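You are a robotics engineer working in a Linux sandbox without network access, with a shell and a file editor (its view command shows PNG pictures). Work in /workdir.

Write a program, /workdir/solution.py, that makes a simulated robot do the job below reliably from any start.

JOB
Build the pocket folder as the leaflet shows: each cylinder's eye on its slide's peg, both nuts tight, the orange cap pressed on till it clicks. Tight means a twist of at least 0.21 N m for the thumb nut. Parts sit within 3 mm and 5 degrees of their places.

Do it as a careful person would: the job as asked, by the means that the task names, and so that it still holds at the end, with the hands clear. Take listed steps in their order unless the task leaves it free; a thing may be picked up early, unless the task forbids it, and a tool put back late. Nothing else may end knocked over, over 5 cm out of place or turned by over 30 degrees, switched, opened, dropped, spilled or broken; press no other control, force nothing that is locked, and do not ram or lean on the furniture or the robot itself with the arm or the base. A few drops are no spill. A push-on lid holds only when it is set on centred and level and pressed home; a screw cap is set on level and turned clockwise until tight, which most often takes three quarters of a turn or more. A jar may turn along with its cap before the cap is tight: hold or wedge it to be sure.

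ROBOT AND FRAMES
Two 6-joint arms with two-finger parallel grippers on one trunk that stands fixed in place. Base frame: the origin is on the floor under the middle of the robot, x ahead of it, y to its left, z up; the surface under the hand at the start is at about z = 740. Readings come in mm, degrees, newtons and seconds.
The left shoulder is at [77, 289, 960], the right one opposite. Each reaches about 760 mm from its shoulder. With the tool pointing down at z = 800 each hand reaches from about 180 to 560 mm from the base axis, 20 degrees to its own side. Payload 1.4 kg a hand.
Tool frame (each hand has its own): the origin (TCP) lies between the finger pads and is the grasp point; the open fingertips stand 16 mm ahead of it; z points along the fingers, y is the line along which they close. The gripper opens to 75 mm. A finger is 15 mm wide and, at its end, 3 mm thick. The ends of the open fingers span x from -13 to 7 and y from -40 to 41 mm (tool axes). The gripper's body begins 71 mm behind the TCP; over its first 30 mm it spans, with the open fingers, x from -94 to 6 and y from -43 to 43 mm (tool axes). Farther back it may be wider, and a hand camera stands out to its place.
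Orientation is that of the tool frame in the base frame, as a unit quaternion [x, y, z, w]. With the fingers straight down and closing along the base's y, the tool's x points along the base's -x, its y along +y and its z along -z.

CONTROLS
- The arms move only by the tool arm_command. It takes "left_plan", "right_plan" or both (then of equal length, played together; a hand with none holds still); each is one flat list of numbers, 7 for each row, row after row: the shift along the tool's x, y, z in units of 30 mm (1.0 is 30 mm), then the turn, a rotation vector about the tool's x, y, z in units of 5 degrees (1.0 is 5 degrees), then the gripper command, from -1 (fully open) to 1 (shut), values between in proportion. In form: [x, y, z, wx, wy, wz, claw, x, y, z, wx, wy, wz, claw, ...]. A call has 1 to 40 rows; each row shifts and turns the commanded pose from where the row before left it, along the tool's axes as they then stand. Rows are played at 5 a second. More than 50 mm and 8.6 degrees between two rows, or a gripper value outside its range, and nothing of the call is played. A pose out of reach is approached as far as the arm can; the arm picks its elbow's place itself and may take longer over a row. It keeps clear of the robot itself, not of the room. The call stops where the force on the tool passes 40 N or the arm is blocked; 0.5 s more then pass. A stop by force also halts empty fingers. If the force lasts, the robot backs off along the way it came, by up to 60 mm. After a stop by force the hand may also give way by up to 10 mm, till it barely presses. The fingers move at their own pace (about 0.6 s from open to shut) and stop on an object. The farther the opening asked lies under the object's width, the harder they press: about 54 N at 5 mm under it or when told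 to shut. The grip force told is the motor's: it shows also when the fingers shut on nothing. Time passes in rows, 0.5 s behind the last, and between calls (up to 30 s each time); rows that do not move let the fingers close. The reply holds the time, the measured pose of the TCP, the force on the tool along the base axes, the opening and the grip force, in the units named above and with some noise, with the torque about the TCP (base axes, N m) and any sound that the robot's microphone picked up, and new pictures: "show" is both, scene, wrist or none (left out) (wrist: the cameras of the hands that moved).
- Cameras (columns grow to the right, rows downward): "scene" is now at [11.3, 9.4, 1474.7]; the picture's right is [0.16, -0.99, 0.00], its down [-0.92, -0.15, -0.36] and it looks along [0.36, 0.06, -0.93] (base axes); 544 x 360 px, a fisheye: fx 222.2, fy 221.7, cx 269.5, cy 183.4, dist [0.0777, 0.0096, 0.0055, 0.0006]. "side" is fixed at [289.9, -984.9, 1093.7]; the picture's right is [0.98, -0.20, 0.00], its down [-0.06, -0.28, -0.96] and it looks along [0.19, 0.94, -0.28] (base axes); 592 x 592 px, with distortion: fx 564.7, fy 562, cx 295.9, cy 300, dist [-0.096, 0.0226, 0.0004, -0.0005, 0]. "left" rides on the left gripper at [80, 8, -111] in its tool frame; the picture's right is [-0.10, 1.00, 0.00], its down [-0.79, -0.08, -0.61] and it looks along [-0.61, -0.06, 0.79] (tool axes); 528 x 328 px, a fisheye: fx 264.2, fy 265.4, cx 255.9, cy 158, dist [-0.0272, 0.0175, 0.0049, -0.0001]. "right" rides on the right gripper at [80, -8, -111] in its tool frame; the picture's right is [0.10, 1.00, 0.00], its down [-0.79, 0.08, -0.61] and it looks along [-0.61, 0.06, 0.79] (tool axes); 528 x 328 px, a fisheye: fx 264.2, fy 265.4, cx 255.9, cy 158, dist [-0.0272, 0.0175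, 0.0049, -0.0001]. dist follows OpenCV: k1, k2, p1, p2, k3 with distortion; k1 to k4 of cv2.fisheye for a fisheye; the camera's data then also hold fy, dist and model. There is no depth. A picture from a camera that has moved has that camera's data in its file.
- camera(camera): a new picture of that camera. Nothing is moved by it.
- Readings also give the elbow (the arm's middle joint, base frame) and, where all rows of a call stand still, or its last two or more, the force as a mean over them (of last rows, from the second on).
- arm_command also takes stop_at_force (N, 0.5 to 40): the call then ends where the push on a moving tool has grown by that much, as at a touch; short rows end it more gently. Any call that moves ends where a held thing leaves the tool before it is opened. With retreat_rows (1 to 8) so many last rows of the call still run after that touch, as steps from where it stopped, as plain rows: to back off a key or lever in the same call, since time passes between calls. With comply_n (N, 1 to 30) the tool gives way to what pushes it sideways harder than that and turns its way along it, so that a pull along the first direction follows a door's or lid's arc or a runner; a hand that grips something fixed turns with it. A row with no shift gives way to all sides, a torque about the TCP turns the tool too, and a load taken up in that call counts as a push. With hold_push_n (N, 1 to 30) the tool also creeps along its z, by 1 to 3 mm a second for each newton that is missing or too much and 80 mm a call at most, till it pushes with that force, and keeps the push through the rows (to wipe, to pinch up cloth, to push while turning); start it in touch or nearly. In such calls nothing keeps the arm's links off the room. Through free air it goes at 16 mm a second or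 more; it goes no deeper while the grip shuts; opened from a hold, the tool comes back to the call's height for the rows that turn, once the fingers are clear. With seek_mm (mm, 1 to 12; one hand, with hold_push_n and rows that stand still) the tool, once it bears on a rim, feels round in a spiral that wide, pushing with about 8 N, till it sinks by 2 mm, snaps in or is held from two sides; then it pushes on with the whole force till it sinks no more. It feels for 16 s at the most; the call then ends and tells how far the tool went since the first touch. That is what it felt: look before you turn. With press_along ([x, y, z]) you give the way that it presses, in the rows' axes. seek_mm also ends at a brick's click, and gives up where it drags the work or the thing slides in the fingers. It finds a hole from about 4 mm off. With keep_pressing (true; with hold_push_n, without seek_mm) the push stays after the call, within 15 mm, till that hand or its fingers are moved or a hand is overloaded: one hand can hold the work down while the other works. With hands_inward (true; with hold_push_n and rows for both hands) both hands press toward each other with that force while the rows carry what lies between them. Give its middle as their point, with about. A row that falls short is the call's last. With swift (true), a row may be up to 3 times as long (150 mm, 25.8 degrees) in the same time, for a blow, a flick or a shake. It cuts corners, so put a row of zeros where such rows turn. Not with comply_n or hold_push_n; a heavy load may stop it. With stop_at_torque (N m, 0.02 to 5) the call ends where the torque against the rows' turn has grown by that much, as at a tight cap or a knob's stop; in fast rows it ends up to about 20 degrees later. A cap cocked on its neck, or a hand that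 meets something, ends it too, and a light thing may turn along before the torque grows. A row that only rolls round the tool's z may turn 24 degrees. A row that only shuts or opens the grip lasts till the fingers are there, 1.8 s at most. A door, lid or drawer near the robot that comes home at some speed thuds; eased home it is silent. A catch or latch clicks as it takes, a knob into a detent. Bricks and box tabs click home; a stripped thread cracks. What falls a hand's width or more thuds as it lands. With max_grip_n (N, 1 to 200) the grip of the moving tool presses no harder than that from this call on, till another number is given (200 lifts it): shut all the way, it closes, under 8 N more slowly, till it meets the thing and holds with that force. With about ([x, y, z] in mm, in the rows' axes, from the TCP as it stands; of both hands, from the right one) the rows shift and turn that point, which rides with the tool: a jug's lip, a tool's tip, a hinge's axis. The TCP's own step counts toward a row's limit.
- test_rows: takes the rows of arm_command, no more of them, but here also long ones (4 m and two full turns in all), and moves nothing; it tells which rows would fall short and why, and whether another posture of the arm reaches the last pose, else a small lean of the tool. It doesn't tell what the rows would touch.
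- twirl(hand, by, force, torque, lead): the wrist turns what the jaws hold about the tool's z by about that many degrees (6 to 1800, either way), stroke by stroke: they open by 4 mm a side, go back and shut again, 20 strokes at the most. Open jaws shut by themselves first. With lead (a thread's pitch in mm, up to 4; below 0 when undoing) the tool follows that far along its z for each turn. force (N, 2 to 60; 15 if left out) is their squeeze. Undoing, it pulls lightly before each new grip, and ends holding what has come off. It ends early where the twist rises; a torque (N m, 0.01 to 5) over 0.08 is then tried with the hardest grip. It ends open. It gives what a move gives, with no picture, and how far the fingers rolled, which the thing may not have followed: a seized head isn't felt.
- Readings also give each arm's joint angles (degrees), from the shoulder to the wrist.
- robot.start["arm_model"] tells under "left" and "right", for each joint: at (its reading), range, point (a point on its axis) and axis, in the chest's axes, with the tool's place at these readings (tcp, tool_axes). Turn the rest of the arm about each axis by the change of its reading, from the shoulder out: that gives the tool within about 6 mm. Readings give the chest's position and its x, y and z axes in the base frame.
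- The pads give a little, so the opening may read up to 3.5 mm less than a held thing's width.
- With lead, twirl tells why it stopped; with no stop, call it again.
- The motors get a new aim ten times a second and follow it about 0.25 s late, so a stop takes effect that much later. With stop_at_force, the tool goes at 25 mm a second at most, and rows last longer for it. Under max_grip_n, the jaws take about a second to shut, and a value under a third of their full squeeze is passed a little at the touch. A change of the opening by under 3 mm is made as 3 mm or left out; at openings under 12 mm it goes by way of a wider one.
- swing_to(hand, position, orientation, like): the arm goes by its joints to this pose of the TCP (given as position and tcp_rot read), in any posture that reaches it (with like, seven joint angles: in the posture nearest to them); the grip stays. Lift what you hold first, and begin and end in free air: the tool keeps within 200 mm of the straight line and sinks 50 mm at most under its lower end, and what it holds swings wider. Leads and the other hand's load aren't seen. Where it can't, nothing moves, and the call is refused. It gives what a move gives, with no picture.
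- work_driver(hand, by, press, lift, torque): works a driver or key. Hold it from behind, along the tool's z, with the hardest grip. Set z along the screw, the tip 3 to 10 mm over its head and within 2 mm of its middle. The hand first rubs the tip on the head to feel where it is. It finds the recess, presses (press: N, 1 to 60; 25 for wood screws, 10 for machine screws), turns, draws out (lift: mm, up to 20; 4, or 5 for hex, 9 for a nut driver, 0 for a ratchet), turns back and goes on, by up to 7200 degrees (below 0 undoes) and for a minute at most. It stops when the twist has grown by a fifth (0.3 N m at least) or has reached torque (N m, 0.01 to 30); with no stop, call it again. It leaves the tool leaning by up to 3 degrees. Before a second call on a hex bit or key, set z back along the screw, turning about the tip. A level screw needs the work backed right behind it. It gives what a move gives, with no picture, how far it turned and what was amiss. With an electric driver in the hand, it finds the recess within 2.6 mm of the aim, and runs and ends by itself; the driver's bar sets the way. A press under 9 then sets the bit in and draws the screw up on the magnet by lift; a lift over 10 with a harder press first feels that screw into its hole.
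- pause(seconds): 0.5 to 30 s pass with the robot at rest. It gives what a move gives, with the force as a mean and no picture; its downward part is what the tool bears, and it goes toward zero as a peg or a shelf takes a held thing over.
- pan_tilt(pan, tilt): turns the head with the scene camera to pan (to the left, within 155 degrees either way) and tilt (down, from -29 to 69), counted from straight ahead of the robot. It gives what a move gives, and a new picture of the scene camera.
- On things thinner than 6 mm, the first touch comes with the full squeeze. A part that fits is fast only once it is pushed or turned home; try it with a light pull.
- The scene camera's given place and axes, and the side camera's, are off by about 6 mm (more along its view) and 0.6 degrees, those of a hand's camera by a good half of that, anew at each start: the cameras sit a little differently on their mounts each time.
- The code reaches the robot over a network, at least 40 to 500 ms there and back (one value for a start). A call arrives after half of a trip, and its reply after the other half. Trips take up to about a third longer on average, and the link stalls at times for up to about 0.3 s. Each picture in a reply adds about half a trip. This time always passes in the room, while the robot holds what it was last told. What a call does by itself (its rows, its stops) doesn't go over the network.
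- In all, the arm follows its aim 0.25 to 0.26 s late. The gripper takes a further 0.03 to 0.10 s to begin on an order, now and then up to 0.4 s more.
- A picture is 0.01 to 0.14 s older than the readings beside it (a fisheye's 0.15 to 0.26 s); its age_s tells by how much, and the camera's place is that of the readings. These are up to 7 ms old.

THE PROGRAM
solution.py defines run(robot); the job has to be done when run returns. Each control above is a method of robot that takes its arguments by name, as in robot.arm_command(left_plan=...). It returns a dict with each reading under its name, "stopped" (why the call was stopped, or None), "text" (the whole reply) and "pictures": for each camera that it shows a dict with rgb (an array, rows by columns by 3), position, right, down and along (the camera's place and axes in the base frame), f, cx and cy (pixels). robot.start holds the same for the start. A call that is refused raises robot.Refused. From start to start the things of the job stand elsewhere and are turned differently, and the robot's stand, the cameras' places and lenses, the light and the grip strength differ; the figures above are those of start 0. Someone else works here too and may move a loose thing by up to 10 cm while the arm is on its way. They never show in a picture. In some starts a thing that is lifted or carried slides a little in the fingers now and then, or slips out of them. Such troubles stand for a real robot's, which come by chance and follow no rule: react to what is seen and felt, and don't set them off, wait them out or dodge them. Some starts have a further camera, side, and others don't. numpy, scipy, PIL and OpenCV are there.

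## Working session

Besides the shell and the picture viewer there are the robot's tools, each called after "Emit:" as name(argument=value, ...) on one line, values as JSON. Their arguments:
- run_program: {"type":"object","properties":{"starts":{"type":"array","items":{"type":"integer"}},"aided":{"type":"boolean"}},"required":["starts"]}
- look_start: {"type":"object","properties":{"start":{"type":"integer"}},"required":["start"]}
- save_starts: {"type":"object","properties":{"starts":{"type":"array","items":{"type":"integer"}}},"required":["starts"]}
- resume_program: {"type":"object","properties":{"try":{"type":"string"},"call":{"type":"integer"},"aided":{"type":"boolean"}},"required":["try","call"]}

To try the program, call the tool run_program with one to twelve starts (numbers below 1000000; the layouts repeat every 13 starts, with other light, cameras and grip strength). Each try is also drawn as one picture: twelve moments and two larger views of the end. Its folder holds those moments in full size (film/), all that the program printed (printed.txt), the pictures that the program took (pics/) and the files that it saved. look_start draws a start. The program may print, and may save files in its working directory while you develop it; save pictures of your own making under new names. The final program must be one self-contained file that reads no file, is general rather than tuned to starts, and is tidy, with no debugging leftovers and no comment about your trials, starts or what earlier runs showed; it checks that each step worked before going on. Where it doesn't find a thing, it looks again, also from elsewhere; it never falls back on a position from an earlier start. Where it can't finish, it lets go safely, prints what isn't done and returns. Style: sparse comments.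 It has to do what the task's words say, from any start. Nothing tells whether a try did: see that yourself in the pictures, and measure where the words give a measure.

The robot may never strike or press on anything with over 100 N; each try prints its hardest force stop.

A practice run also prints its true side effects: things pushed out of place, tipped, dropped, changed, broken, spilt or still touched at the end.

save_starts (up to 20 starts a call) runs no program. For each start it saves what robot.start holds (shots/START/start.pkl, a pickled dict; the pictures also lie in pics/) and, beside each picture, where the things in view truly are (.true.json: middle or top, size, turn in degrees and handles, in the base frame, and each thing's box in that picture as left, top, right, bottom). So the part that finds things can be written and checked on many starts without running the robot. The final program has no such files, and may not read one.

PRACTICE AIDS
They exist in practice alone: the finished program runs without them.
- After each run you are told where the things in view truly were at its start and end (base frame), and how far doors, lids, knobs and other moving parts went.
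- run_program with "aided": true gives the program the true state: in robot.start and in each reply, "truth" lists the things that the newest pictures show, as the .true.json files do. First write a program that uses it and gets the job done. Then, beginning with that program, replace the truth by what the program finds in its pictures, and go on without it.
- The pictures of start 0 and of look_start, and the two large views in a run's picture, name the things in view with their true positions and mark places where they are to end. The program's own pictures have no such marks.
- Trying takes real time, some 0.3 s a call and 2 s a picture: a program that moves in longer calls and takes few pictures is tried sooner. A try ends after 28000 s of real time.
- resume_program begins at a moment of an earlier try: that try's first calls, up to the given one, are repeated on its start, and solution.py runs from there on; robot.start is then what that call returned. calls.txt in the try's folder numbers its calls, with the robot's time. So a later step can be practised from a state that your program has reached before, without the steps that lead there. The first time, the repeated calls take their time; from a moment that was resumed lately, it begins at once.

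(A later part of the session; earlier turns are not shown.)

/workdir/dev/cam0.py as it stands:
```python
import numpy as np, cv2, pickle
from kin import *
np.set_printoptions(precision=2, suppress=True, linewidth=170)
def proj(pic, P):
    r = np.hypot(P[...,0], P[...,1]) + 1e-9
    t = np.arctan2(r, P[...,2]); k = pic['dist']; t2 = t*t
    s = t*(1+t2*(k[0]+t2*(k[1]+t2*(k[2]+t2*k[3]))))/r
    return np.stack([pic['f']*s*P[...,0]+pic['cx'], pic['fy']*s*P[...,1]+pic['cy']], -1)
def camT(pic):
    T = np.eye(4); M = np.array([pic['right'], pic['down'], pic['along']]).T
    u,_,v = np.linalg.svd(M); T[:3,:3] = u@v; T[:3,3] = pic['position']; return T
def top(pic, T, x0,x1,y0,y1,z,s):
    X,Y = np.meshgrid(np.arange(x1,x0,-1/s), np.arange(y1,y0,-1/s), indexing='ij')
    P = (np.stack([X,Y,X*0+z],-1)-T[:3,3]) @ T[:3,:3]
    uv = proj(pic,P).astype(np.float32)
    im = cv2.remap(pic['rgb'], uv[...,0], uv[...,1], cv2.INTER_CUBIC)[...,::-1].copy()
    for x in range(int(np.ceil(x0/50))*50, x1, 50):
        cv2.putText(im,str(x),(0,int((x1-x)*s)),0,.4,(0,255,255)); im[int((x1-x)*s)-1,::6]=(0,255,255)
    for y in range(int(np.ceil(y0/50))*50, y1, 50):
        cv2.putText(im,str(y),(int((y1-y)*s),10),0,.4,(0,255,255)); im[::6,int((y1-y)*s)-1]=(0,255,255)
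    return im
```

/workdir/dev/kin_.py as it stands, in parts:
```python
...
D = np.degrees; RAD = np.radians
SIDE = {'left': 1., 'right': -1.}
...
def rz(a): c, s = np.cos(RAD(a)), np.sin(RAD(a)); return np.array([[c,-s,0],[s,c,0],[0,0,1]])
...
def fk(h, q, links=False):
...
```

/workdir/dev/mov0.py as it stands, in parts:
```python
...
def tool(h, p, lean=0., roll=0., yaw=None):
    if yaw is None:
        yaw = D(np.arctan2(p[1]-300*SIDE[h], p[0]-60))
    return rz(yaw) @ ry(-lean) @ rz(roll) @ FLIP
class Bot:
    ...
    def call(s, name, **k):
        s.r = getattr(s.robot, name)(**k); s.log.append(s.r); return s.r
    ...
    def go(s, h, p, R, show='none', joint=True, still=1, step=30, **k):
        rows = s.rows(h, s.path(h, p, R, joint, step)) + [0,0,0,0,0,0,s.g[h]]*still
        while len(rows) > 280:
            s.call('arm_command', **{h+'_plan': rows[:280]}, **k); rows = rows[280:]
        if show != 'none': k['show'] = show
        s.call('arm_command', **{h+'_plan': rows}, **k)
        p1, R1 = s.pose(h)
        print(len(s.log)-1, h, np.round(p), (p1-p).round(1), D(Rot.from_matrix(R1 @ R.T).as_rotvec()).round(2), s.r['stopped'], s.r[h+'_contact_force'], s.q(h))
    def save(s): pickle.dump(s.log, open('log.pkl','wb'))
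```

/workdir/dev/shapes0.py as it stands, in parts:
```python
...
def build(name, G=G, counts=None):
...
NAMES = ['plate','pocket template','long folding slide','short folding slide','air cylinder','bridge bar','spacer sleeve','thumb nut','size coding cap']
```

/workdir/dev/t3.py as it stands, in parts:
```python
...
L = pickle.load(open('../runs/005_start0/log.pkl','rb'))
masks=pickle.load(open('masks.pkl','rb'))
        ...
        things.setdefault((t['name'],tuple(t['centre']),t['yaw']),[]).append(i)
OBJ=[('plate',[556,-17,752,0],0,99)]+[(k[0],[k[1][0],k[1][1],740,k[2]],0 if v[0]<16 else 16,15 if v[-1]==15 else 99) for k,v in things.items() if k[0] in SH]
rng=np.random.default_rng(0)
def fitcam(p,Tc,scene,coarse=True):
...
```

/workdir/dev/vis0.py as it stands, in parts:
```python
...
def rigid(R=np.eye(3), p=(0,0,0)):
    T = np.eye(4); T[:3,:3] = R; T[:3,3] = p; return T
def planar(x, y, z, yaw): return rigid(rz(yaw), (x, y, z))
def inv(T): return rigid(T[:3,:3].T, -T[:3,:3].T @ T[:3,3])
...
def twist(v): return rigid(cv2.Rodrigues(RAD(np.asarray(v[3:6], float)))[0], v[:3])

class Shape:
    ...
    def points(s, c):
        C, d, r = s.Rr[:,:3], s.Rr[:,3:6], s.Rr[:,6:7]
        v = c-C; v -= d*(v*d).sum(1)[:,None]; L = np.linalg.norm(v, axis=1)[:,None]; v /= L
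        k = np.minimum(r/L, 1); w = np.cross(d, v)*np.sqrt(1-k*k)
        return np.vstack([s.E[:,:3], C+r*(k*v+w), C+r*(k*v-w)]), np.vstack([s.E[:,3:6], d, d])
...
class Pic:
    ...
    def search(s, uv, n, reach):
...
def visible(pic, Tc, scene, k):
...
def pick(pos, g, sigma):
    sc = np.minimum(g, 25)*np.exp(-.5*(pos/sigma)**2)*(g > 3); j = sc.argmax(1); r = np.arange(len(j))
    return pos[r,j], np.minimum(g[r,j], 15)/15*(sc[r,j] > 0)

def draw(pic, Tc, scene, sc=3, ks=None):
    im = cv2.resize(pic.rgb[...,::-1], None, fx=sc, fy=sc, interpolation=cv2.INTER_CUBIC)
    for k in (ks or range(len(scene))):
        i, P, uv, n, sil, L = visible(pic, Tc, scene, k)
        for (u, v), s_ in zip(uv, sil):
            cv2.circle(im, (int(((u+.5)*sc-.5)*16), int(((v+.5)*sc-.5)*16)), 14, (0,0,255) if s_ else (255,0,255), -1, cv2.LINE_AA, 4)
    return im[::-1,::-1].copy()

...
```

View /workdir/v/a.png

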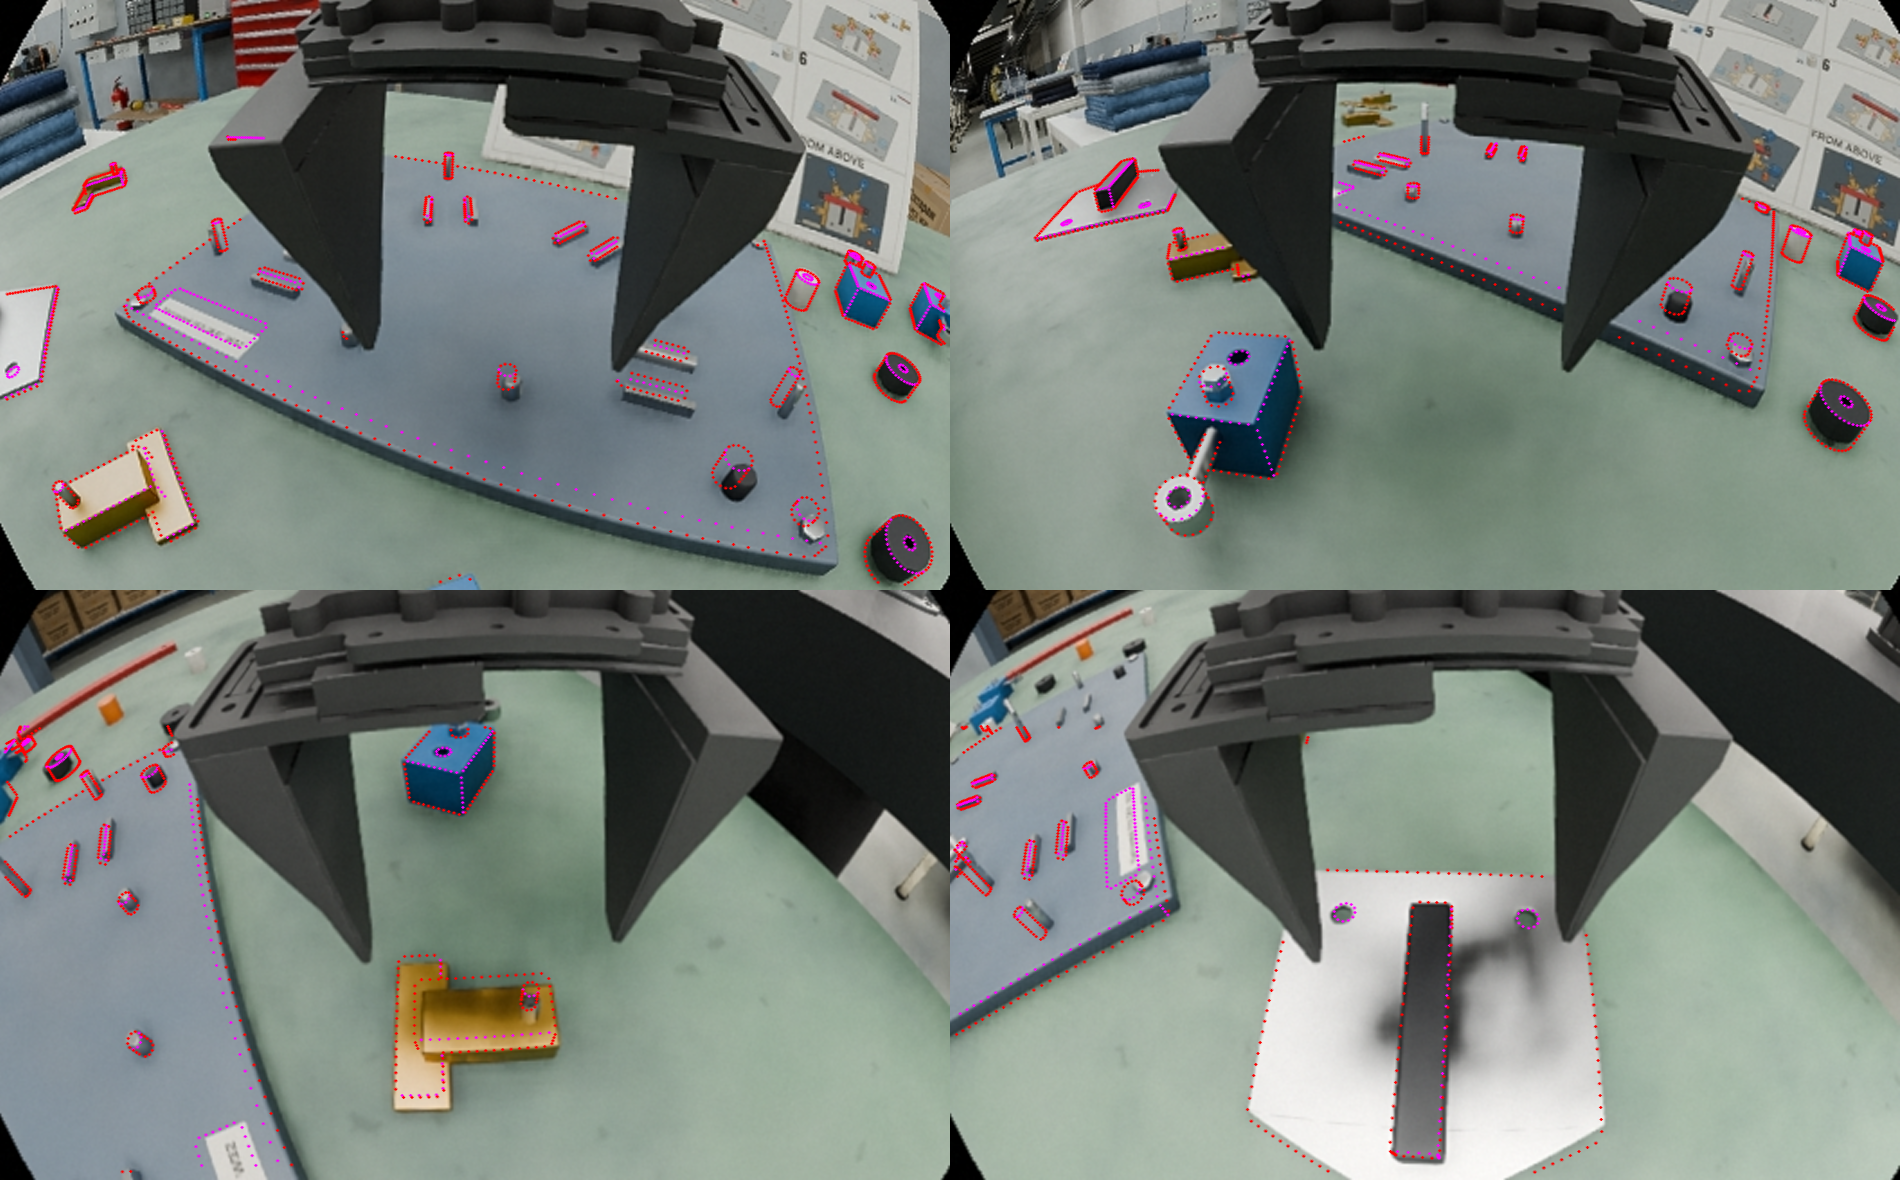

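```bash
cd /workdir/dev; export OMP_NUM_THREADS=1 OPENBLAS_NUM_THREADS=1; sed -i 's/\[556,-17,752,0\]/[551,-17.5,752,0]/' t3.py; python3 t3.py | awk '{printf "%s:%s ",$1,$3}'; cat > ba.py <<'EOF'
from t3 import *
import scipy.sparse as sp
V=pickle.load(open('views.pkl','rb'))
pics=[]
for i,h,Tc,c in V:
    p=Pic(L[i]['pictures'][h]); p.mask=masks[h]; pics.append(p)
cams=[v[2] for v in V]
G=dict(G); G0=dict(G); keys=list(G); OP=np.array([o[1] for o in OBJ],float); OP0=OP.copy()
pref={'pocket template':'T_','long folding slide':'S_','short folding slide':'S_','air cylinder':'C_','bridge bar':'B_','spacer sleeve':'V_','thumb nut':'N_','size coding cap':'K_'}
nG=len(keys); nO=len(OBJ)*4; nT=nG+nO+6*len(V)+8
for rnd,reach in enumerate([4,4,3,3,3,2,2,2,1.5,1.5,1.5]):
    SH={n:build(n,G) for n in NAMES}; dS={n:[] for n in NAMES}
    for n in NAMES:
        for j,k in enumerate(keys):
            if (n=='plate' and '_' not in k) or (n!='plate' and k.startswith(pref[n])):
                dS[n].append((j,build(n,{**G,k:G[k]+.01},SH[n].used)))
    H=np.zeros((nT,nT)); g=np.zeros(nT); tot=[];
    for vi,(p,(i,h,_,_)) in enumerate(zip(pics,V)):
        Tc=cams[vi]; ids=[k for k,o in enumerate(OBJ) if o[2]<=i<=o[3]]
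        scene=[(SH[OBJ[k][0]],planar(*OP[k])) for k in ids]
        for kk,k in enumerate(ids):
            ii,P,uv,n,sil,Ln=visible(p,Tc,scene,kk)
            if len(ii)<5: continue
            d,w=pick(*p.search(uv,n,reach),reach/1.5); w=w*np.minimum(Ln,2)**2/4*np.where(sil,1,.5)/(1+(d/(reach/3))**2)
            To=scene[kk][1]; M=inv(Tc)@To; c=inv(M)[:3,3]
            _,J=jac(lambda x:p.uv(app(inv(Tc@twist(x[:6]))@planar(*(OP[k]+x[6:])),P)),10)
            cols=list(nG+nO+6*vi+np.arange(6))+list(nG+4*k+np.arange(4)); Js=[]
            for j,s2 in dS[OBJ[k][0]]:
                Js.append((p.uv(app(M,s2.points(c)[0][ii]))-uv)/.01); cols.append(j)
            A=np.einsum('pi,pij->pj',n,np.concatenate([J,np.stack(Js,-1)],-1))
            H[np.ix_(cols,cols)]+=A.T@(A*w[:,None]); g[cols]+=A.T@(w*d); tot.append((np.sum(w*d*d),w.sum()))
    pr=np.r_[np.full(nG,.02),np.tile([3,3,1e4,1.],len(OBJ)),np.full(6*len(V)+8,.01)]; pr[nG:nG+4]=.01
    H[np.diag_indices(nT)]+=pr; g[nG:nG+nO]-=pr[nG:nG+nO]*(OP-OP0).ravel(); g[:nG]-=pr[:nG]*np.array([G[k]-G0[k] for k in keys])
    for k,o in enumerate(OBJ):
        if o[0] in('spacer sleeve','thumb nut','size coding cap'): H[nG+4*k+3,nG+4*k+3]+=1e6
    x=np.linalg.solve(H,g)*(1.3 if rnd<9 else 1)
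    for j,k in enumerate(keys): G[k]+=x[j]
    OP+=x[nG:nG+nO].reshape(-1,4)
    cams=[c@twist(x[nG+nO+6*vi:nG+nO+6*vi+6]) for vi,c in enumerate(cams)]
    t=np.sum(tot,0); print(rnd,np.sqrt(t[0]/t[1]),t[1],OP[0],flush=True)
    if rnd in (2,4):
        SH={n:build(n,G) for n in NAMES}
        for vi,(p,(i,h,_,_)) in enumerate(zip(pics,V)):
            scene=[(SH[o[0]],planar(*OP[k])) for k,o in enumerate(OBJ) if o[2]<=i<=o[3]]
            a=fitcam(p,cams[vi],scene,False); b=fitcam(p,cams[vi],scene,True); cams[vi]=max(a,b,key=lambda a:a[1])[0]
print(', '.join(f'{k}={G[k]:.2f}' for k in keys)); print(OP-OP0)
pickle.dump((G,OP,cams),open('ba.pkl','wb'))
SH={n:build(n,G) for n in NAMES}; ims=[]
for vi,(p,(i,h,_,_)) in enumerate(zip(pics,V)):
    if i in (10,17,47,54): ims.append(draw(p,cams[vi],[(SH[o[0]],planar(*OP[k])) for k,o in enumerate(OBJ) if o[2]<=i<=o[3]],1.8))
cv2.imwrite('../v/a.png',np.vstack([np.hstack(ims[:2]),np.hstack(ims[2:])]))
EOF
time python3 ba.py
```

```text
3:0.63 4:0.54 5:0.71 6:0.69 7:0.65 8:0.64 9:0.64 10:0.58 11:0.6 12:0.65 13:0.64 14:0.63 16:0.61 17:0.68 18:0.6 19:0.69 20:0.69 21:0.7 22:0.72 23:0.68 24:0.62 25:0.73 26:0.85 27:0.88 28:0.62 29:0.63 30:0.77 31:0.82 32:0.88 33:0.87 34:0.89 35:0.91 37:0.6 38:0.59 39:0.68 40:0.62 41:0.62 42:0.68 43:0.64 44:0.7 45:0.63 46:0.62 47:0.65 48:0.64 49:0.64 50:0.62 51:0.68 52:0.66 53:0.67 54:0.6 55:0.68 56:0.64 57:0.79 58:0.73 59:0.76 60:0.78 0 0.8702192317488496 5345.0291884498165 [549.38 -19.05 751.28   0.  ]
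1 0.6670856720157867 6220.272373829523 [548.71 -19.68 751.04   0.  ]
2 0.5022030364057117 6224.459079296793 [548.32 -19.93 751.06   0.01]
3 0.4490205307701718 6484.337680745905 [548.07 -20.05 751.18  -0.  ]
4 0.43702128354578146 6548.412934851404 [548.04 -20.09 751.2   -0.01]
5 0.3465996567035884 6022.265838625969 [547.92 -20.12 751.33  -0.  ]
6 0.3390509275882636 6101.166615679836 [547.88 -20.13 751.39  -0.  ]
7 0.3370844899431503 6131.402474284731 [547.86 -20.14 751.41  -0.  ]
8 0.2899114218847247 5679.807467371413 [547.81 -20.15 751.47  -0.  ]
9 0.28623393799850005 5713.097492419647 [547.79 -20.16 751.49  -0.  ]
10 0.2851973557621425 5728.536997583779 [547.77 -20.17 751.5   -0.  ]
px=130.66, py=184.68, pt=10.71, bx=117.75, by=170.06, br=5.04, bh=3.42, lx0=-120.89, lx1=-104.01, ly0=80.35, ly1=155.71, tx=-87.66, ty=38.04, tr=3.81, th=8.29, sx=-56.89, r0=82.58, r1=114.19, rin=11.99, rout=16.73, rh=5.54, post=162.07, pr=2.87, ph=19.29, ux=-2.71, uy=98.10, ur=2.81, uh=43.81, uz=31.58, ur2=1.78, fx=102.55, fy=74.61, fa=25.57, cx=-104.72, cy=-135.12, cr=5.72, ch=9.44, T_x=61.90, T_y0=-68.81, T_y1=38.41, T_y2=68.80, T_t=2.73, T_hx=38.01, T_hy=-45.99, T_hr=4.64, T_w=7.47, T_a=-40.37, T_b=50.42, T_h=20.01, S_x0=-26.54, S_x1=26.44, S_b=-8.43, S_c=-15.86, S_w=10.72, S_h=13.30, S_t=3.24, S_l=48.00, S_s=26.85, S_px=17.86, S_pr=2.59, S_ph=24.18, C_x0=-3.32, C_x1=36.39, C_w=14.81, C_h=25.50, C_hx=24.53, C_hr=3.56, C_fx=7.39, C_fr=4.08, C_fh=33.68, C_ex=-29.51, C_er=7.21, C_ei=3.45, C_e0=14.72, C_e1=22.67, C_rr=1.89, C_rz=20.07, B_x=111.92, B_y=11.93, B_h=9.34, B_hx=98.01, B_hr=3.72, V_r=9.04, V_h=21.43, V_i=3.25, N_r=13.62, N_h=14.75, N_i=3.12, K_r=9.82, K_h=21.90, K_t=10.01
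[[-3.23 -2.67 -0.5  -0.  ]
 [-0.17  0.11 -0.    0.45]
 [-0.2  -0.06 -0.    0.04]
 [ 0.04 -0.53 -0.   -0.01]
 [ 0.02  0.06  0.    0.54]
 [-0.11  0.2   0.    0.46]
 [ 0.15  0.17 -0.   -0.19]
 [-0.12 -0.09  0.   -0.32]
 [-0.22  0.27  0.   -0.5 ]
 [-0.31 -0.59  0.   -0.28]
 [-0.08  0.33  0.    0.38]
 [ 0.23 -0.34  0.    0.  ]
 [ 0.24  0.01 -0.   -0.  ]
 [ 0.47 -0.08  0.   -0.  ]
 [-0.02  0.16 -0.    0.  ]
 [-0.12  0.37 -0.   -0.  ]
 [ 0.23  0.02 -0.    0.1 ]]
real	1m5.314s
user	1m4.219s
sys	0m1.095s
```

View /workdir/v/a.png

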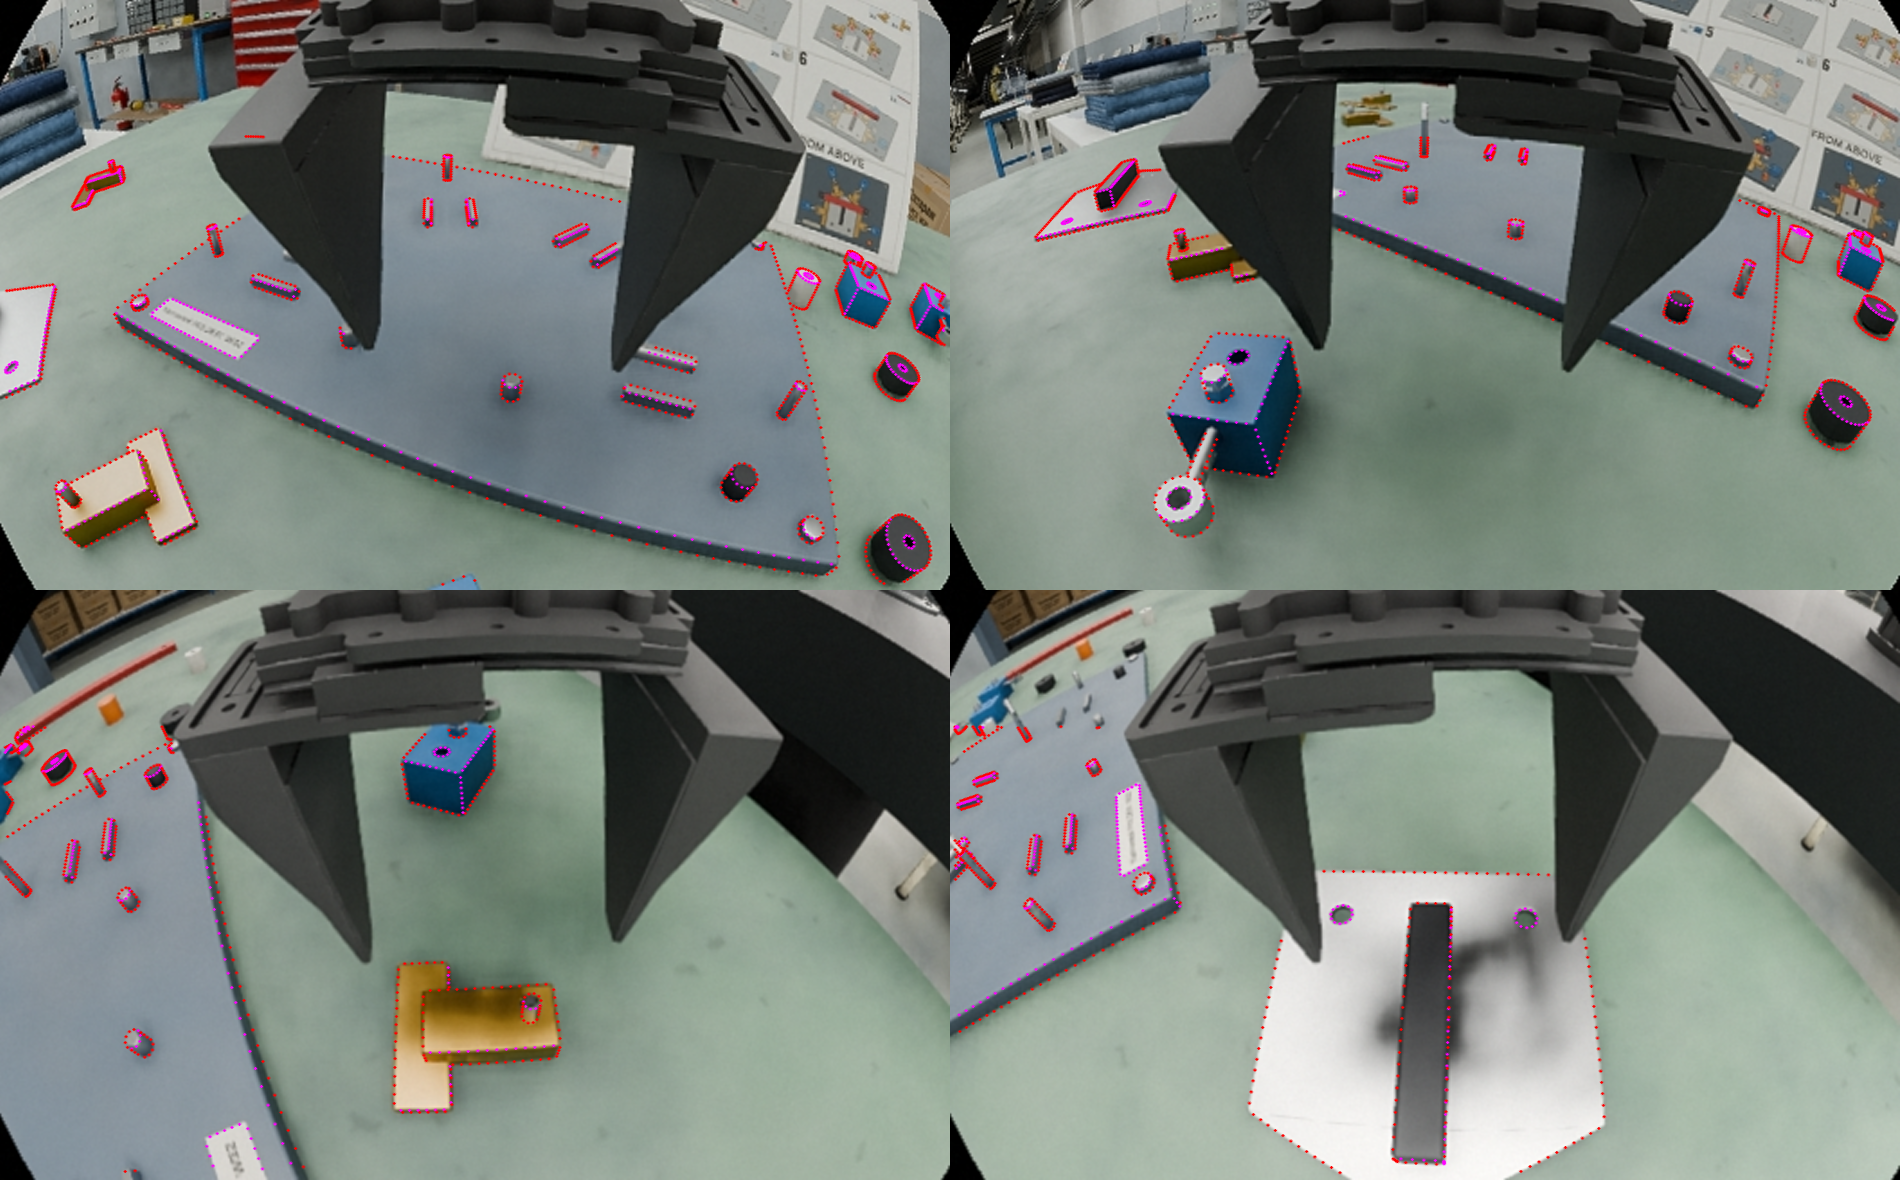

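```bash
cd /workdir/dev; export OMP_NUM_THREADS=1 OPENBLAS_NUM_THREADS=1; cat > t4.py <<'EOF'
from t3 import *
from scipy.optimize import least_squares
V=pickle.load(open('views.pkl','rb')); G,OP,cams=pickle.load(open('ba.pkl','rb'))
def tq(h,q):
    p,R,(sh,el,j4,w)=fk(h,q,True)
    er=rz(-SIDE[h]*q[0])[:,0]; et=rz(-SIDE[h]*q[0])[:,1]
    ms=[(1.5,(sh+el)/2),(1.0,(el+j4)/2),(.45,j4),(.4,w),(.7,w+R@[0,0,70])]
    t2=sum(m*((c-sh)@er) for m,c in ms); t3=sum(m*((c-el)@er) for m,c in ms[1:]); t4=sum(m*((c-j4)@er) for m,c in ms[3:]); t5=.7*70*R[:,2]@et
    return np.array([0,t2,t3,t4,t5,0])*9.81e-3
for h in SIDE:
    data=[]
    for (i,hh,_,_),Tc in zip(V,cams):
        if hh!=h or i in (32,33,34,35,57,58,59,60): continue
        r=L[i]; p=np.array(r[h+'_position']); R=Rot.from_quat(r[h+'_tcp_rot']).as_matrix()
        q=np.delete(r[h+'_joint angles'],2); qp=np.delete(L[i-1][h+'_joint angles'],2)
        data.append((i,q,np.sign(q-qp),Tc,inv(rigid(R,p))@camT(r['pictures'][h]),tq(h,q)))
    M=data[0][4]
    for mode in ['off','off+mount','off+mount+grav','off+mount+grav+dir','off+mount+grav+base','off+mount+grav+sin','off+mount+grav+dir+base+sin+sgn']:
        def res(x,out=False):
            rr=[]
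            for i,q,sg,Tc,_,t in data:
                dq=x[:6]+('grav' in mode)*x[12:18]*t+('dir' in mode)*x[18:24]*sg+('sin' in mode)*(x[30:36]*np.sin(RAD(q))+x[36:42]*np.cos(RAD(q)))+('sgn' in mode)*x[42:48]*np.tanh(t*5)
                p,R=fk(h,q+dq); B=planar(60,300*SIDE[h],960,0); T=B@twist(x[24:30]*('base' in mode))@inv(B)@rigid(R,p)@M@twist(x[6:12]*('mount' in mode))
                E=inv(T)@Tc; rr.append(np.r_[E[:3,3],3*D(cv2.Rodrigues(E[:3,:3])[0].ravel())])
            rr=np.array(rr)
            return rr if out else np.r_[rr.ravel(),x*.03]
        x=least_squares(res,np.zeros(48),loss='soft_l1').x; rr=res(x,True)
        print(h,mode,'rms',np.sqrt((rr**2).mean(0))/[1,1,1,3,3,3]); print(x.reshape(-1,6)[np.abs(x.reshape(-1,6)).sum(1)>.01])
EOF
python3 t4.py
```

```text
left off rms [2.76 2.24 2.59 0.93 0.98 0.88]
[[ 0.59 -1.91  3.49 -4.02  0.87  2.69]]
left off+mount rms [2.77 2.05 2.44 0.93 0.93 0.91]
[[ 0.6  -1.56  3.87 -4.92  0.81  2.09]
 [-0.47  2.99 -2.23  0.19  0.49 -0.48]]
left off+mount+grav rms [2.53 1.41 2.45 0.8  0.89 0.95]
[[ 0.65 -3.99  3.55 -3.86  0.89  2.05]
 [-0.57 -0.98  2.35 -0.21  0.48 -0.59]
 [-0.    0.17  0.02  1.5  -3.74  0.  ]]
left off+mount+grav+dir rms [1.89 1.22 1.75 0.61 0.53 0.5 ]
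[[ 0.89 -3.58  2.78 -3.49  0.92  2.12]
 [-0.41 -2.16  1.86 -0.31  0.8  -0.9 ]
 [-0.    0.17  0.03  1.18 -2.13 -0.  ]
 [-0.06  0.11  0.18 -0.46 -0.34 -1.17]]
left off+mount+grav+base rms [2.2  0.66 1.55 0.64 0.86 0.85]
[[ -0.01   0.5    0.22  -3.91   0.11   1.52]
 [ -0.48  -2.99   4.5    0.02   0.3   -0.58]
 [ -0.    -0.06   0.23   1.83  -1.91  -0.  ]
 [-11.86  -1.04   7.07   0.56  -0.47   0.25]]
left off+mount+grav+sin rms [2.39 0.72 2.1  0.66 0.79 0.86]
[[  1.04 -12.84   7.66  -1.92   0.94   2.15]
 [ -0.57  -0.86   0.67  -0.07   0.59  -0.94]
 [ -0.     0.1   -0.41  -0.    -0.2    0.  ]
 [  0.4    4.69  -2.17  -3.02  -0.07  -1.49]
 [ -0.6    9.     2.54  -0.42   0.89  -0.33]]
left off+mount+grav+dir+base+sin+sgn rms [0.9  0.55 0.96 0.46 0.44 0.36]
[[ -0.11   3.28  -2.51  -0.9   -1.02   1.41]
 [ -0.15  -2.31   2.74   0.05   0.59  -0.81]
 [ -0.    -0.16   0.38   0.27   3.07  -0.  ]
 [ -0.18   0.01   0.12  -0.51  -0.01  -0.96]
 [-13.96   0.65   1.54   0.65   0.16   0.2 ]
 [ -0.3   -0.7    2.86  -0.46   1.29  -0.15]
 [  0.5   -6.24  -1.97  -1.75  -6.09   0.25]
 [ -0.     3.23  -2.58   0.63  -4.8    0.  ]]
right off rms [4.29 2.84 2.87 0.91 0.79 0.58]
[[-0.33  2.02 -2.84  3.62  0.77  3.26]]
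right off+mount rms [4.58 2.55 2.32 0.91 0.73 0.64]
[[-0.22  2.05 -1.99  2.56  0.89  2.45]
 [ 0.57  4.05 -1.75  0.2  -0.46  0.84]]
right off+mount+grav rms [4.22 2.4  2.42 0.53 0.77 0.59]
[[-0.31  1.86  1.52  3.34  0.78  2.68]
 [ 0.98  1.1  -0.19 -0.02 -0.35  0.49]
 [ 0.    0.05 -1.    2.21  1.63  0.  ]]
right off+mount+grav+dir rms [3.27 2.37 1.96 0.37 0.45 0.35]
[[-0.38  2.61 -2.38  3.26  0.9   3.14]
 [ 1.37  2.52 -0.71  0.18  0.16  0.1 ]
 [ 0.   -0.01 -0.14  1.23 -1.18  0.  ]
 [-0.38  0.    0.3  -0.34 -0.14 -0.65]]
right off+mount+grav+base rms [2.07 1.08 1.4  0.65 0.73 0.58]
[[ 0.07  0.49  1.61  2.14  0.5   3.2 ]
 [ 1.18 -1.99  3.57 -0.19 -0.36  0.58]
 [ 0.    0.02 -0.2   2.11  3.5   0.  ]
 [12.13 -0.28  2.88 -0.23 -0.82  0.12]]
right off+mount+grav+sin rms [2.43 1.56 1.61 0.56 0.58 0.61]
[[ 0.5   4.01 -7.67  5.21  9.91  2.98]
 [ 1.22 -2.65  3.15  0.02 -0.35  0.3 ]
 [ 0.    0.2   0.5   2.47 -0.47 -0.  ]
 [-1.85 -2.21  1.1   0.26 -9.12 -1.2 ]
 [-0.37 -3.21 -2.98 -1.09  0.1  -0.09]]
right off+mount+grav+dir+base+sin+sgn rms [1.17 0.58 0.93 0.34 0.31 0.29]
[[  0.57  -2.84   0.47   8.69  -3.1    3.54]
 [  1.03  -0.42   1.65  -0.06   0.09   0.13]
 [  0.     0.24  -0.41  -3.39   5.23   0.  ]
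 [ -0.15  -0.06   0.08  -0.44  -0.1   -0.48]
 [ 11.54  -0.88 -17.47  -0.19  -0.66  -0.14]
 [ -0.41   1.72  -0.42  -3.29   3.73  -0.63]
 [ -0.22   1.61   0.16  -1.01  11.55   0.2 ]
 [ -0.    -2.88   0.47   2.    -5.94   0.  ]]
```

```bash
cd /workdir; cat > dev/e1.py <<'EOF'
def run(robot):
    b = Bot(robot)
    b.go('left', [380, 130, 860], tool('left', None, 0, 0, 0))
    p = [350, -120, 900]
    b.go('right', p, tool('right', p, 60, 0, 70), 'both')
    for w in [60, 45, 30, 15, 0]:
        g = 1-w/37.5
        b.g = {'left': g, 'right': g}
        b.call('arm_command', left_plan=[0,0,0,0,0,0,g]*3, right_plan=[0,0,0,0,0,0,g]*3, show='wrist')
        print(w, b.r['left_grip_width'], b.r['right_grip_width'], b.r['left_finger_force'])
    b.g = {'left': -1, 'right': -1}
    for yaw in [0, -50, -100, -140, 60]:
        b.go('left', [380, 130, 860], tool('left', None, 0, 0, yaw))
        b.call('camera', camera='right')
    b.go('left', [300, 500, 950], tool('left', [300,500,950]))
    h = 'right'
    p = [450, -620, 860]
    b.go(h, [350, -400, 950], tool(h, [350,-400,950], 20))
    b.go(h, p, tool(h, p, 65), 'both')
    for z in range(830, 740, -6):
        p[2] = z
        b.go(h, p, tool(h, p, 65), 'wrist' if z % 12 == 2 else 'none', joint=False)
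    b.call('camera', camera='side')
    b.save()
EOF
cat dev/kin_.py dev/mov0.py dev/e1.py > solution.py; cd dev; cat > t5.py <<'EOF'
from vis0 import *
np.set_printoptions(precision=2, suppress=True, linewidth=200)
for s in range(13):
    r=pickle.load(open(f'../shots/{s}/start.pkl','rb'))
    for h in SIDE:
        p=r['pictures'][h]; M=inv(rigid(Rot.from_quat(r[h+'_tcp_rot']).as_matrix(),r[h+'_position']))@camT(p)
        print(s,h,M[:3,3],D(Rot.from_matrix(M[:3,:3]).as_euler('xyz')),p['f'],p['fy'],p['cx'],p['cy'],p['dist'].round(4).tolist(),p['rgb'].shape)
    p=r['pictures']['scene']; print('   ',p['position'],p['f'],p['rgb'].shape,r['head pan, tilt'],r['chest position'])
EOF
python3 t5.py
```

```text
0 left [  79.01    7.77 -110.27] [-37.69  -0.06  95.68] 264.2 265.4 255.9 158.0 [-0.0272, 0.0175, 0.0049, -0.0001] (328, 528, 3)
0 right [  80.82   -7.57 -110.47] [-37.67  -0.08  84.44] 264.2 265.4 255.9 158.0 [-0.0272, 0.0175, 0.0049, -0.0001] (328, 528, 3)
    [  11.3    9.4 1474.7] 222.2 (360, 544, 3) [9.3, 68.8] [0.2, 0.1, 960.2]
1 left [  78.99    7.64 -110.36] [-37.77  -0.07  95.56] 264.2 265.4 255.9 158.0 [-0.0272, 0.0175, 0.0049, -0.0001] (328, 528, 3)
1 right [  80.61   -7.58 -109.9 ] [-37.75  -0.01  84.34] 264.2 265.4 255.9 158.0 [-0.0272, 0.0175, 0.0049, -0.0001] (328, 528, 3)
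    [  23.4    8.5 1484.8] 222.2 (360, 544, 3) [7.0, 59.8] [-0.0, -0.1, 959.9]
2 left [  78.72    7.59 -110.29] [-37.7   -0.05  95.49] 264.2 265.4 255.9 158.0 [-0.0272, 0.0175, 0.0049, -0.0001] (328, 528, 3)
2 right [  80.73   -7.33 -110.09] [-37.72  -0.02  84.42] 264.2 265.4 255.9 158.0 [-0.0272, 0.0175, 0.0049, -0.0001] (328, 528, 3)
    [   8.6  -19.8 1474.7] 222.2 (360, 544, 3) [-19.9, 68.8] [-0.0, 0.0, 960.1]
3 left [  78.74    7.49 -110.53] [-37.78   0.09  95.62] 264.2 265.4 255.9 158.0 [-0.0272, 0.0175, 0.0049, -0.0001] (328, 528, 3)
3 right [  80.76   -7.27 -110.55] [-37.82   0.15  84.41] 264.2 265.4 255.9 158.0 [-0.0272, 0.0175, 0.0049, -0.0001] (328, 528, 3)
    [  32.9  -17.  1497.6] 222.2 (360, 544, 3) [-12.2, 50.0] [0.1, 0.0, 960.1]
4 left [  78.61    7.65 -110.5 ] [-37.66  -0.08  95.56] 264.2 265.4 255.9 158.0 [-0.0272, 0.0175, 0.0049, -0.0001] (328, 528, 3)
4 right [  80.94   -7.62 -109.99] [-37.75  -0.    84.39] 264.2 265.4 255.9 158.0 [-0.0272, 0.0175, 0.0049, -0.0001] (328, 528, 3)
    [  12.     0.9 1474.7] 222.2 (360, 544, 3) [0.9, 68.8] [0.1, -0.1, 959.9]
5 left [  78.73    7.36 -110.4 ] [-37.85   0.1   95.6 ] 264.2 265.4 255.9 158.0 [-0.0272, 0.0175, 0.0049, -0.0001] (328, 528, 3)
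5 right [  80.97   -7.82 -110.03] [-37.85   0.05  84.51] 264.2 265.4 255.9 158.0 [-0.0272, 0.0175, 0.0049, -0.0001] (328, 528, 3)
    [   9.2  -17.8 1474.7] 222.2 (360, 544, 3) [-17.9, 68.8] [0.1, 0.1, 960.0]
6 left [  78.7     7.87 -110.29] [-37.75  -0.04  95.51] 264.2 265.4 255.9 158.0 [-0.0272, 0.0175, 0.0049, -0.0001] (328, 528, 3)
6 right [  80.82   -7.61 -110.32] [-37.68   0.04  84.4 ] 264.2 265.4 255.9 158.0 [-0.0272, 0.0175, 0.0049, -0.0001] (328, 528, 3)
    [  18.7    8.7 1470.2] 222.2 (360, 544, 3) [7.7, 65.9] [0.1, -0.1, 960.0]
7 left [  78.65    7.57 -110.47] [-37.74  -0.04  95.58] 264.2 265.4 255.9 158.0 [-0.0272, 0.0175, 0.0049, -0.0001] (328, 528, 3)
7 right [  80.51   -7.67 -110.62] [-37.64  -0.04  84.39] 264.2 265.4 255.9 158.0 [-0.0272, 0.0175, 0.0049, -0.0001] (328, 528, 3)
    [  21.7    6.5 1483. ] 222.2 (360, 544, 3) [5.5, 61.2] [-0.0, -0.1, 959.9]
8 left [  78.68    7.63 -110.51] [-37.75  -0.15  95.54] 264.2 265.4 255.9 158.0 [-0.0272, 0.0175, 0.0049, -0.0001] (328, 528, 3)
8 right [  80.82   -7.3  -110.4 ] [-37.76  -0.09  84.42] 264.2 265.4 255.9 158.0 [-0.0272, 0.0175, 0.0049, -0.0001] (328, 528, 3)
    [  40.9    0.5 1507.4] 222.2 (360, 544, 3) [0.3, 43.3] [0.0, 0.0, 960.1]
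9 left [  78.84    7.95 -110.85] [-37.79  -0.01  95.57] 264.2 265.4 255.9 158.0 [-0.0272, 0.0175, 0.0049, -0.0001] (328, 528, 3)
9 right [  80.5    -7.43 -110.23] [-37.77   0.05  84.47] 264.2 265.4 255.9 158.0 [-0.0272, 0.0175, 0.0049, -0.0001] (328, 528, 3)
    [   9.7  -16.3 1474.7] 222.2 (360, 544, 3) [-16.4, 68.8] [0.1, -0.1, 959.9]
10 left [  79.03    7.57 -110.41] [-37.9   -0.    95.63] 264.2 265.4 255.9 158.0 [-0.0272, 0.0175, 0.0049, -0.0001] (328, 528, 3)
10 right [  81.2    -7.17 -110.09] [-37.92  -0.14  84.38] 264.2 265.4 255.9 158.0 [-0.0272, 0.0175, 0.0049, -0.0001] (328, 528, 3)
    [   8.7  -19.6 1474.7] 222.2 (360, 544, 3) [-19.7, 68.8] [-0.2, 0.0, 960.1]
11 left [  78.67    7.37 -110.32] [-37.76   0.08  95.61] 264.2 265.4 255.9 158.0 [-0.0272, 0.0175, 0.0049, -0.0001] (328, 528, 3)
11 right [  80.42   -7.69 -110.41] [-37.64   0.08  84.52] 264.2 265.4 255.9 158.0 [-0.0272, 0.0175, 0.0049, -0.0001] (328, 528, 3)
    [  26.2  -18.3 1489.8] 222.2 (360, 544, 3) [-14.2, 55.8] [-0.1, 0.0, 960.2]
12 left [  78.8     7.77 -110.2 ] [-37.82  -0.11  95.65] 264.2 265.4 255.9 158.0 [-0.0272, 0.0175, 0.0049, -0.0001] (328, 528, 3)
12 right [  81.02   -7.15 -110.18] [-37.81  -0.1   84.48] 264.2 265.4 255.9 158.0 [-0.0272, 0.0175, 0.0049, -0.0001] (328, 528, 3)
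    [  26.8  -23.4 1492.1] 222.2 (360, 544, 3) [-17.8, 54.0] [-0.0, -0.2, 960.1]
```

Emit:
run_program(starts=[0])

```text
start 0: the program ran to its end; ended at 60 s after 36 calls; force stops 1, the hardest at 41 N; side effects: none; picture: runs/006_start0/film.png
truly, at the start (base frame, mm): pocket template middle [343.0, 268.0, 750.0], turned -33.0 degrees; long folding slide middle [743.0, 339.0, 752.0], turned 6.0 degrees; air cylinder middle [342.0, -87.0, 757.0], turned 45.0 degrees; long folding slide middle [549.0, 427.0, 752.0], turned -39.0 degrees; air cylinder middle [276.0, -184.0, 757.0], turned 155.0 degrees; short folding slide middle [641.0, 251.0, 752.0], turned 156.0 degrees; air cylinder middle [656.0, -282.0, 757.0], turned 174.0 degrees; short folding slide middle [345.0, 63.0, 752.0], turned 153.0 degrees; air cylinder middle [637.0, -361.0, 757.0], turned -17.0 degrees; bridge bar middle [552.0, -477.0, 745.0], turned 8.0 degrees; spacer sleeve middle [621.0, -221.0, 751.0], turned 31.0 degrees; spacer sleeve middle [412.0, -367.0, 751.0], turned 113.0 degrees; thumb nut middle [430.0, -244.0, 747.0], turned -54.0 degrees; thumb nut middle [555.0, -284.0, 747.0], turned 123.0 degrees; size coding cap middle [505.0, -344.0, 752.0], turned -51.0 degrees
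truly, at the end (base frame, mm): pocket template middle [343.0, 268.0, 750.0], turned -33.0 degrees; long folding slide middle [743.0, 339.0, 752.0], turned 6.0 degrees; air cylinder middle [342.0, -87.0, 757.0], turned 45.0 degrees; long folding slide middle [549.0, 427.0, 752.0], turned -39.0 degrees; air cylinder middle [276.0, -184.0, 757.0], turned 155.0 degrees; short folding slide middle [641.0, 251.0, 752.0], turned 156.0 degrees; air cylinder middle [656.0, -282.0, 757.0], turned 174.0 degrees; short folding slide middle [345.0, 63.0, 752.0], turned 153.0 degrees; air cylinder middle [637.0, -361.0, 757.0], turned -17.0 degrees; bridge bar middle [552.0, -477.0, 745.0], turned 8.0 degrees; spacer sleeve middle [621.0, -221.0, 751.0], turned 31.0 degrees; spacer sleeve middle [412.0, -367.0, 751.0], turned 113.0 degrees; thumb nut middle [430.0, -244.0, 747.0], turned -54.0 degrees; thumb nut middle [555.0, -284.0, 747.0], turned 123.0 degrees; size coding cap middle [505.0, -344.0, 752.0], turned -51.0 degrees
 [  34.4   23.1  105.7   52.4   89.5 -104.1]
16 left [380 130 860] [-2.7 -1.8  2.1] [-0.69 -0.4  -1.59] None [-7.1, 2.4, 0.5] [ 21.3  24.8 101.7  52.9  89.5  79.8]
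18 left [300 500 950] [ -0.7  -2.  -11.1] [-0.72  1.32  0.94] None [-0.1, -0.2, -3.3] [-39.6  20.   90.6  70.9  90.3   1.2]
19 right [ 350 -400  950] [ 0.2  4.6 -0.8] [ 0.17 -0.78  1.44] None [-5.4, 2.8, -4.2] [-18.5  -1.8 113.3  47.7  89.4  -0.8]
20 right [ 450 -620  860] [4.2 2.8 7.6] [-0.3   0.08  0.99] None [1.7, 0.4, 3.0] [-38.9  26.5 125.3 -36.9  89.6  -0.5]
21 right [ 450 -620  830] [3.7 2.5 4.1] [0.15 0.57 0.98] None [0.7, -0.9, 1.6] [-39.   32.4 125.9 -42.9  89.6  -0.5]
22 right [ 450 -620  824] [5.6 1.  9.4] [-0.55 -0.16  1.  ] None [1.0, 0.3, 5.2] [-39.   33.3 126.  -44.8  89.6  -0.5]
23 right [ 450 -620  818] [5.7 0.9 9.6] [-0.61 -0.31  0.99] None [0.8, -0.8, 3.8] [-39.   34.4 126.  -46.   89.6  -0.5]
24 right [ 450 -620  812] [5.7 0.9 9.4] [-0.55 -0.16  1.  ] None [1.2, -0.5, 3.4] [-39.   35.6 126.  -47.1  89.6  -0.5]
25 right [ 450 -620  806] [5.6 1.1 9.1] [-0.55 -0.16  1.  ] None [1.5, -0.2, 3.6] [-39.   36.8 126.1 -48.3  89.6  -0.5]
26 right [ 450 -620  800] [5.3 1.3 9.2] [-0.49 -0.19  0.91] None [0.4, 0.4, 3.9] [-39.   38.  126.1 -49.5  89.6  -0.5]
27 right [ 450 -620  794] [4.4 1.4 8.6] [-0.44 -0.04  0.92] None [0.0, 0.5, 3.0] [-39.   39.2 126.1 -50.6  89.7  -0.5]
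28 right [ 450 -620  788] [3.9 2.  7.9] [-0.32  0.02  0.96] None [-0.7, -0.1, 3.3] [-39.   40.5 126.1 -51.8  89.6  -0.5]
29 right [ 450 -620  782] [2.7 2.8 5.9] [-0.23  0.26  0.95] None [-0.2, -0.3, 3.7] [-39.   41.8 126.1 -52.8  89.6  -0.5]
30 right [ 450 -620  776] [2.6 2.8 8.8] [-0.28  0.11  0.94] None [-1.0, 0.4, 5.5] [-39.   42.6 126.1 -53.8  89.6  -0.5]
31 right [ 450 -620  770] [ 2.5  2.7 13.9] [-0.28  0.11  0.94] None [-4.8, 2.5, 11.2] [-39.   42.7 126.1 -53.9  89.6  -0.5]
32 right [ 450 -620  764] [ 2.4  2.6 19.4] [-0.28  0.11  0.94] None [-7.2, 5.7, 19.0] [-39.   42.8 126.1 -54.   89.6  -0.5]
33 right [ 450 -620  758] [ 2.5  2.4 24.7] [-0.26  0.17  0.97] None [-9.8, 7.6, 25.8] [-39.   43.  126.1 -54.1  89.6  -0.5]
34 right [ 450 -620  752] [ 2.3  2.5 29.8] [-0.26  0.17  0.97] None [-12.5, 8.6, 32.6] [-39.1  43.2 126.  -54.2  89.6  -0.5]
35 right [ 450 -620  746] [ 3.3  3.  37.4] [0.06 0.49 1.09] stopped in row 2 (right hand): the force on the tool passed its limit at 41 N (the readings are from after the stop); the commanded pose is now the measured one [-1.1, 0.8, 6.5] [-39.   42.7 125.7 -53.   89.5  -0.5]
```

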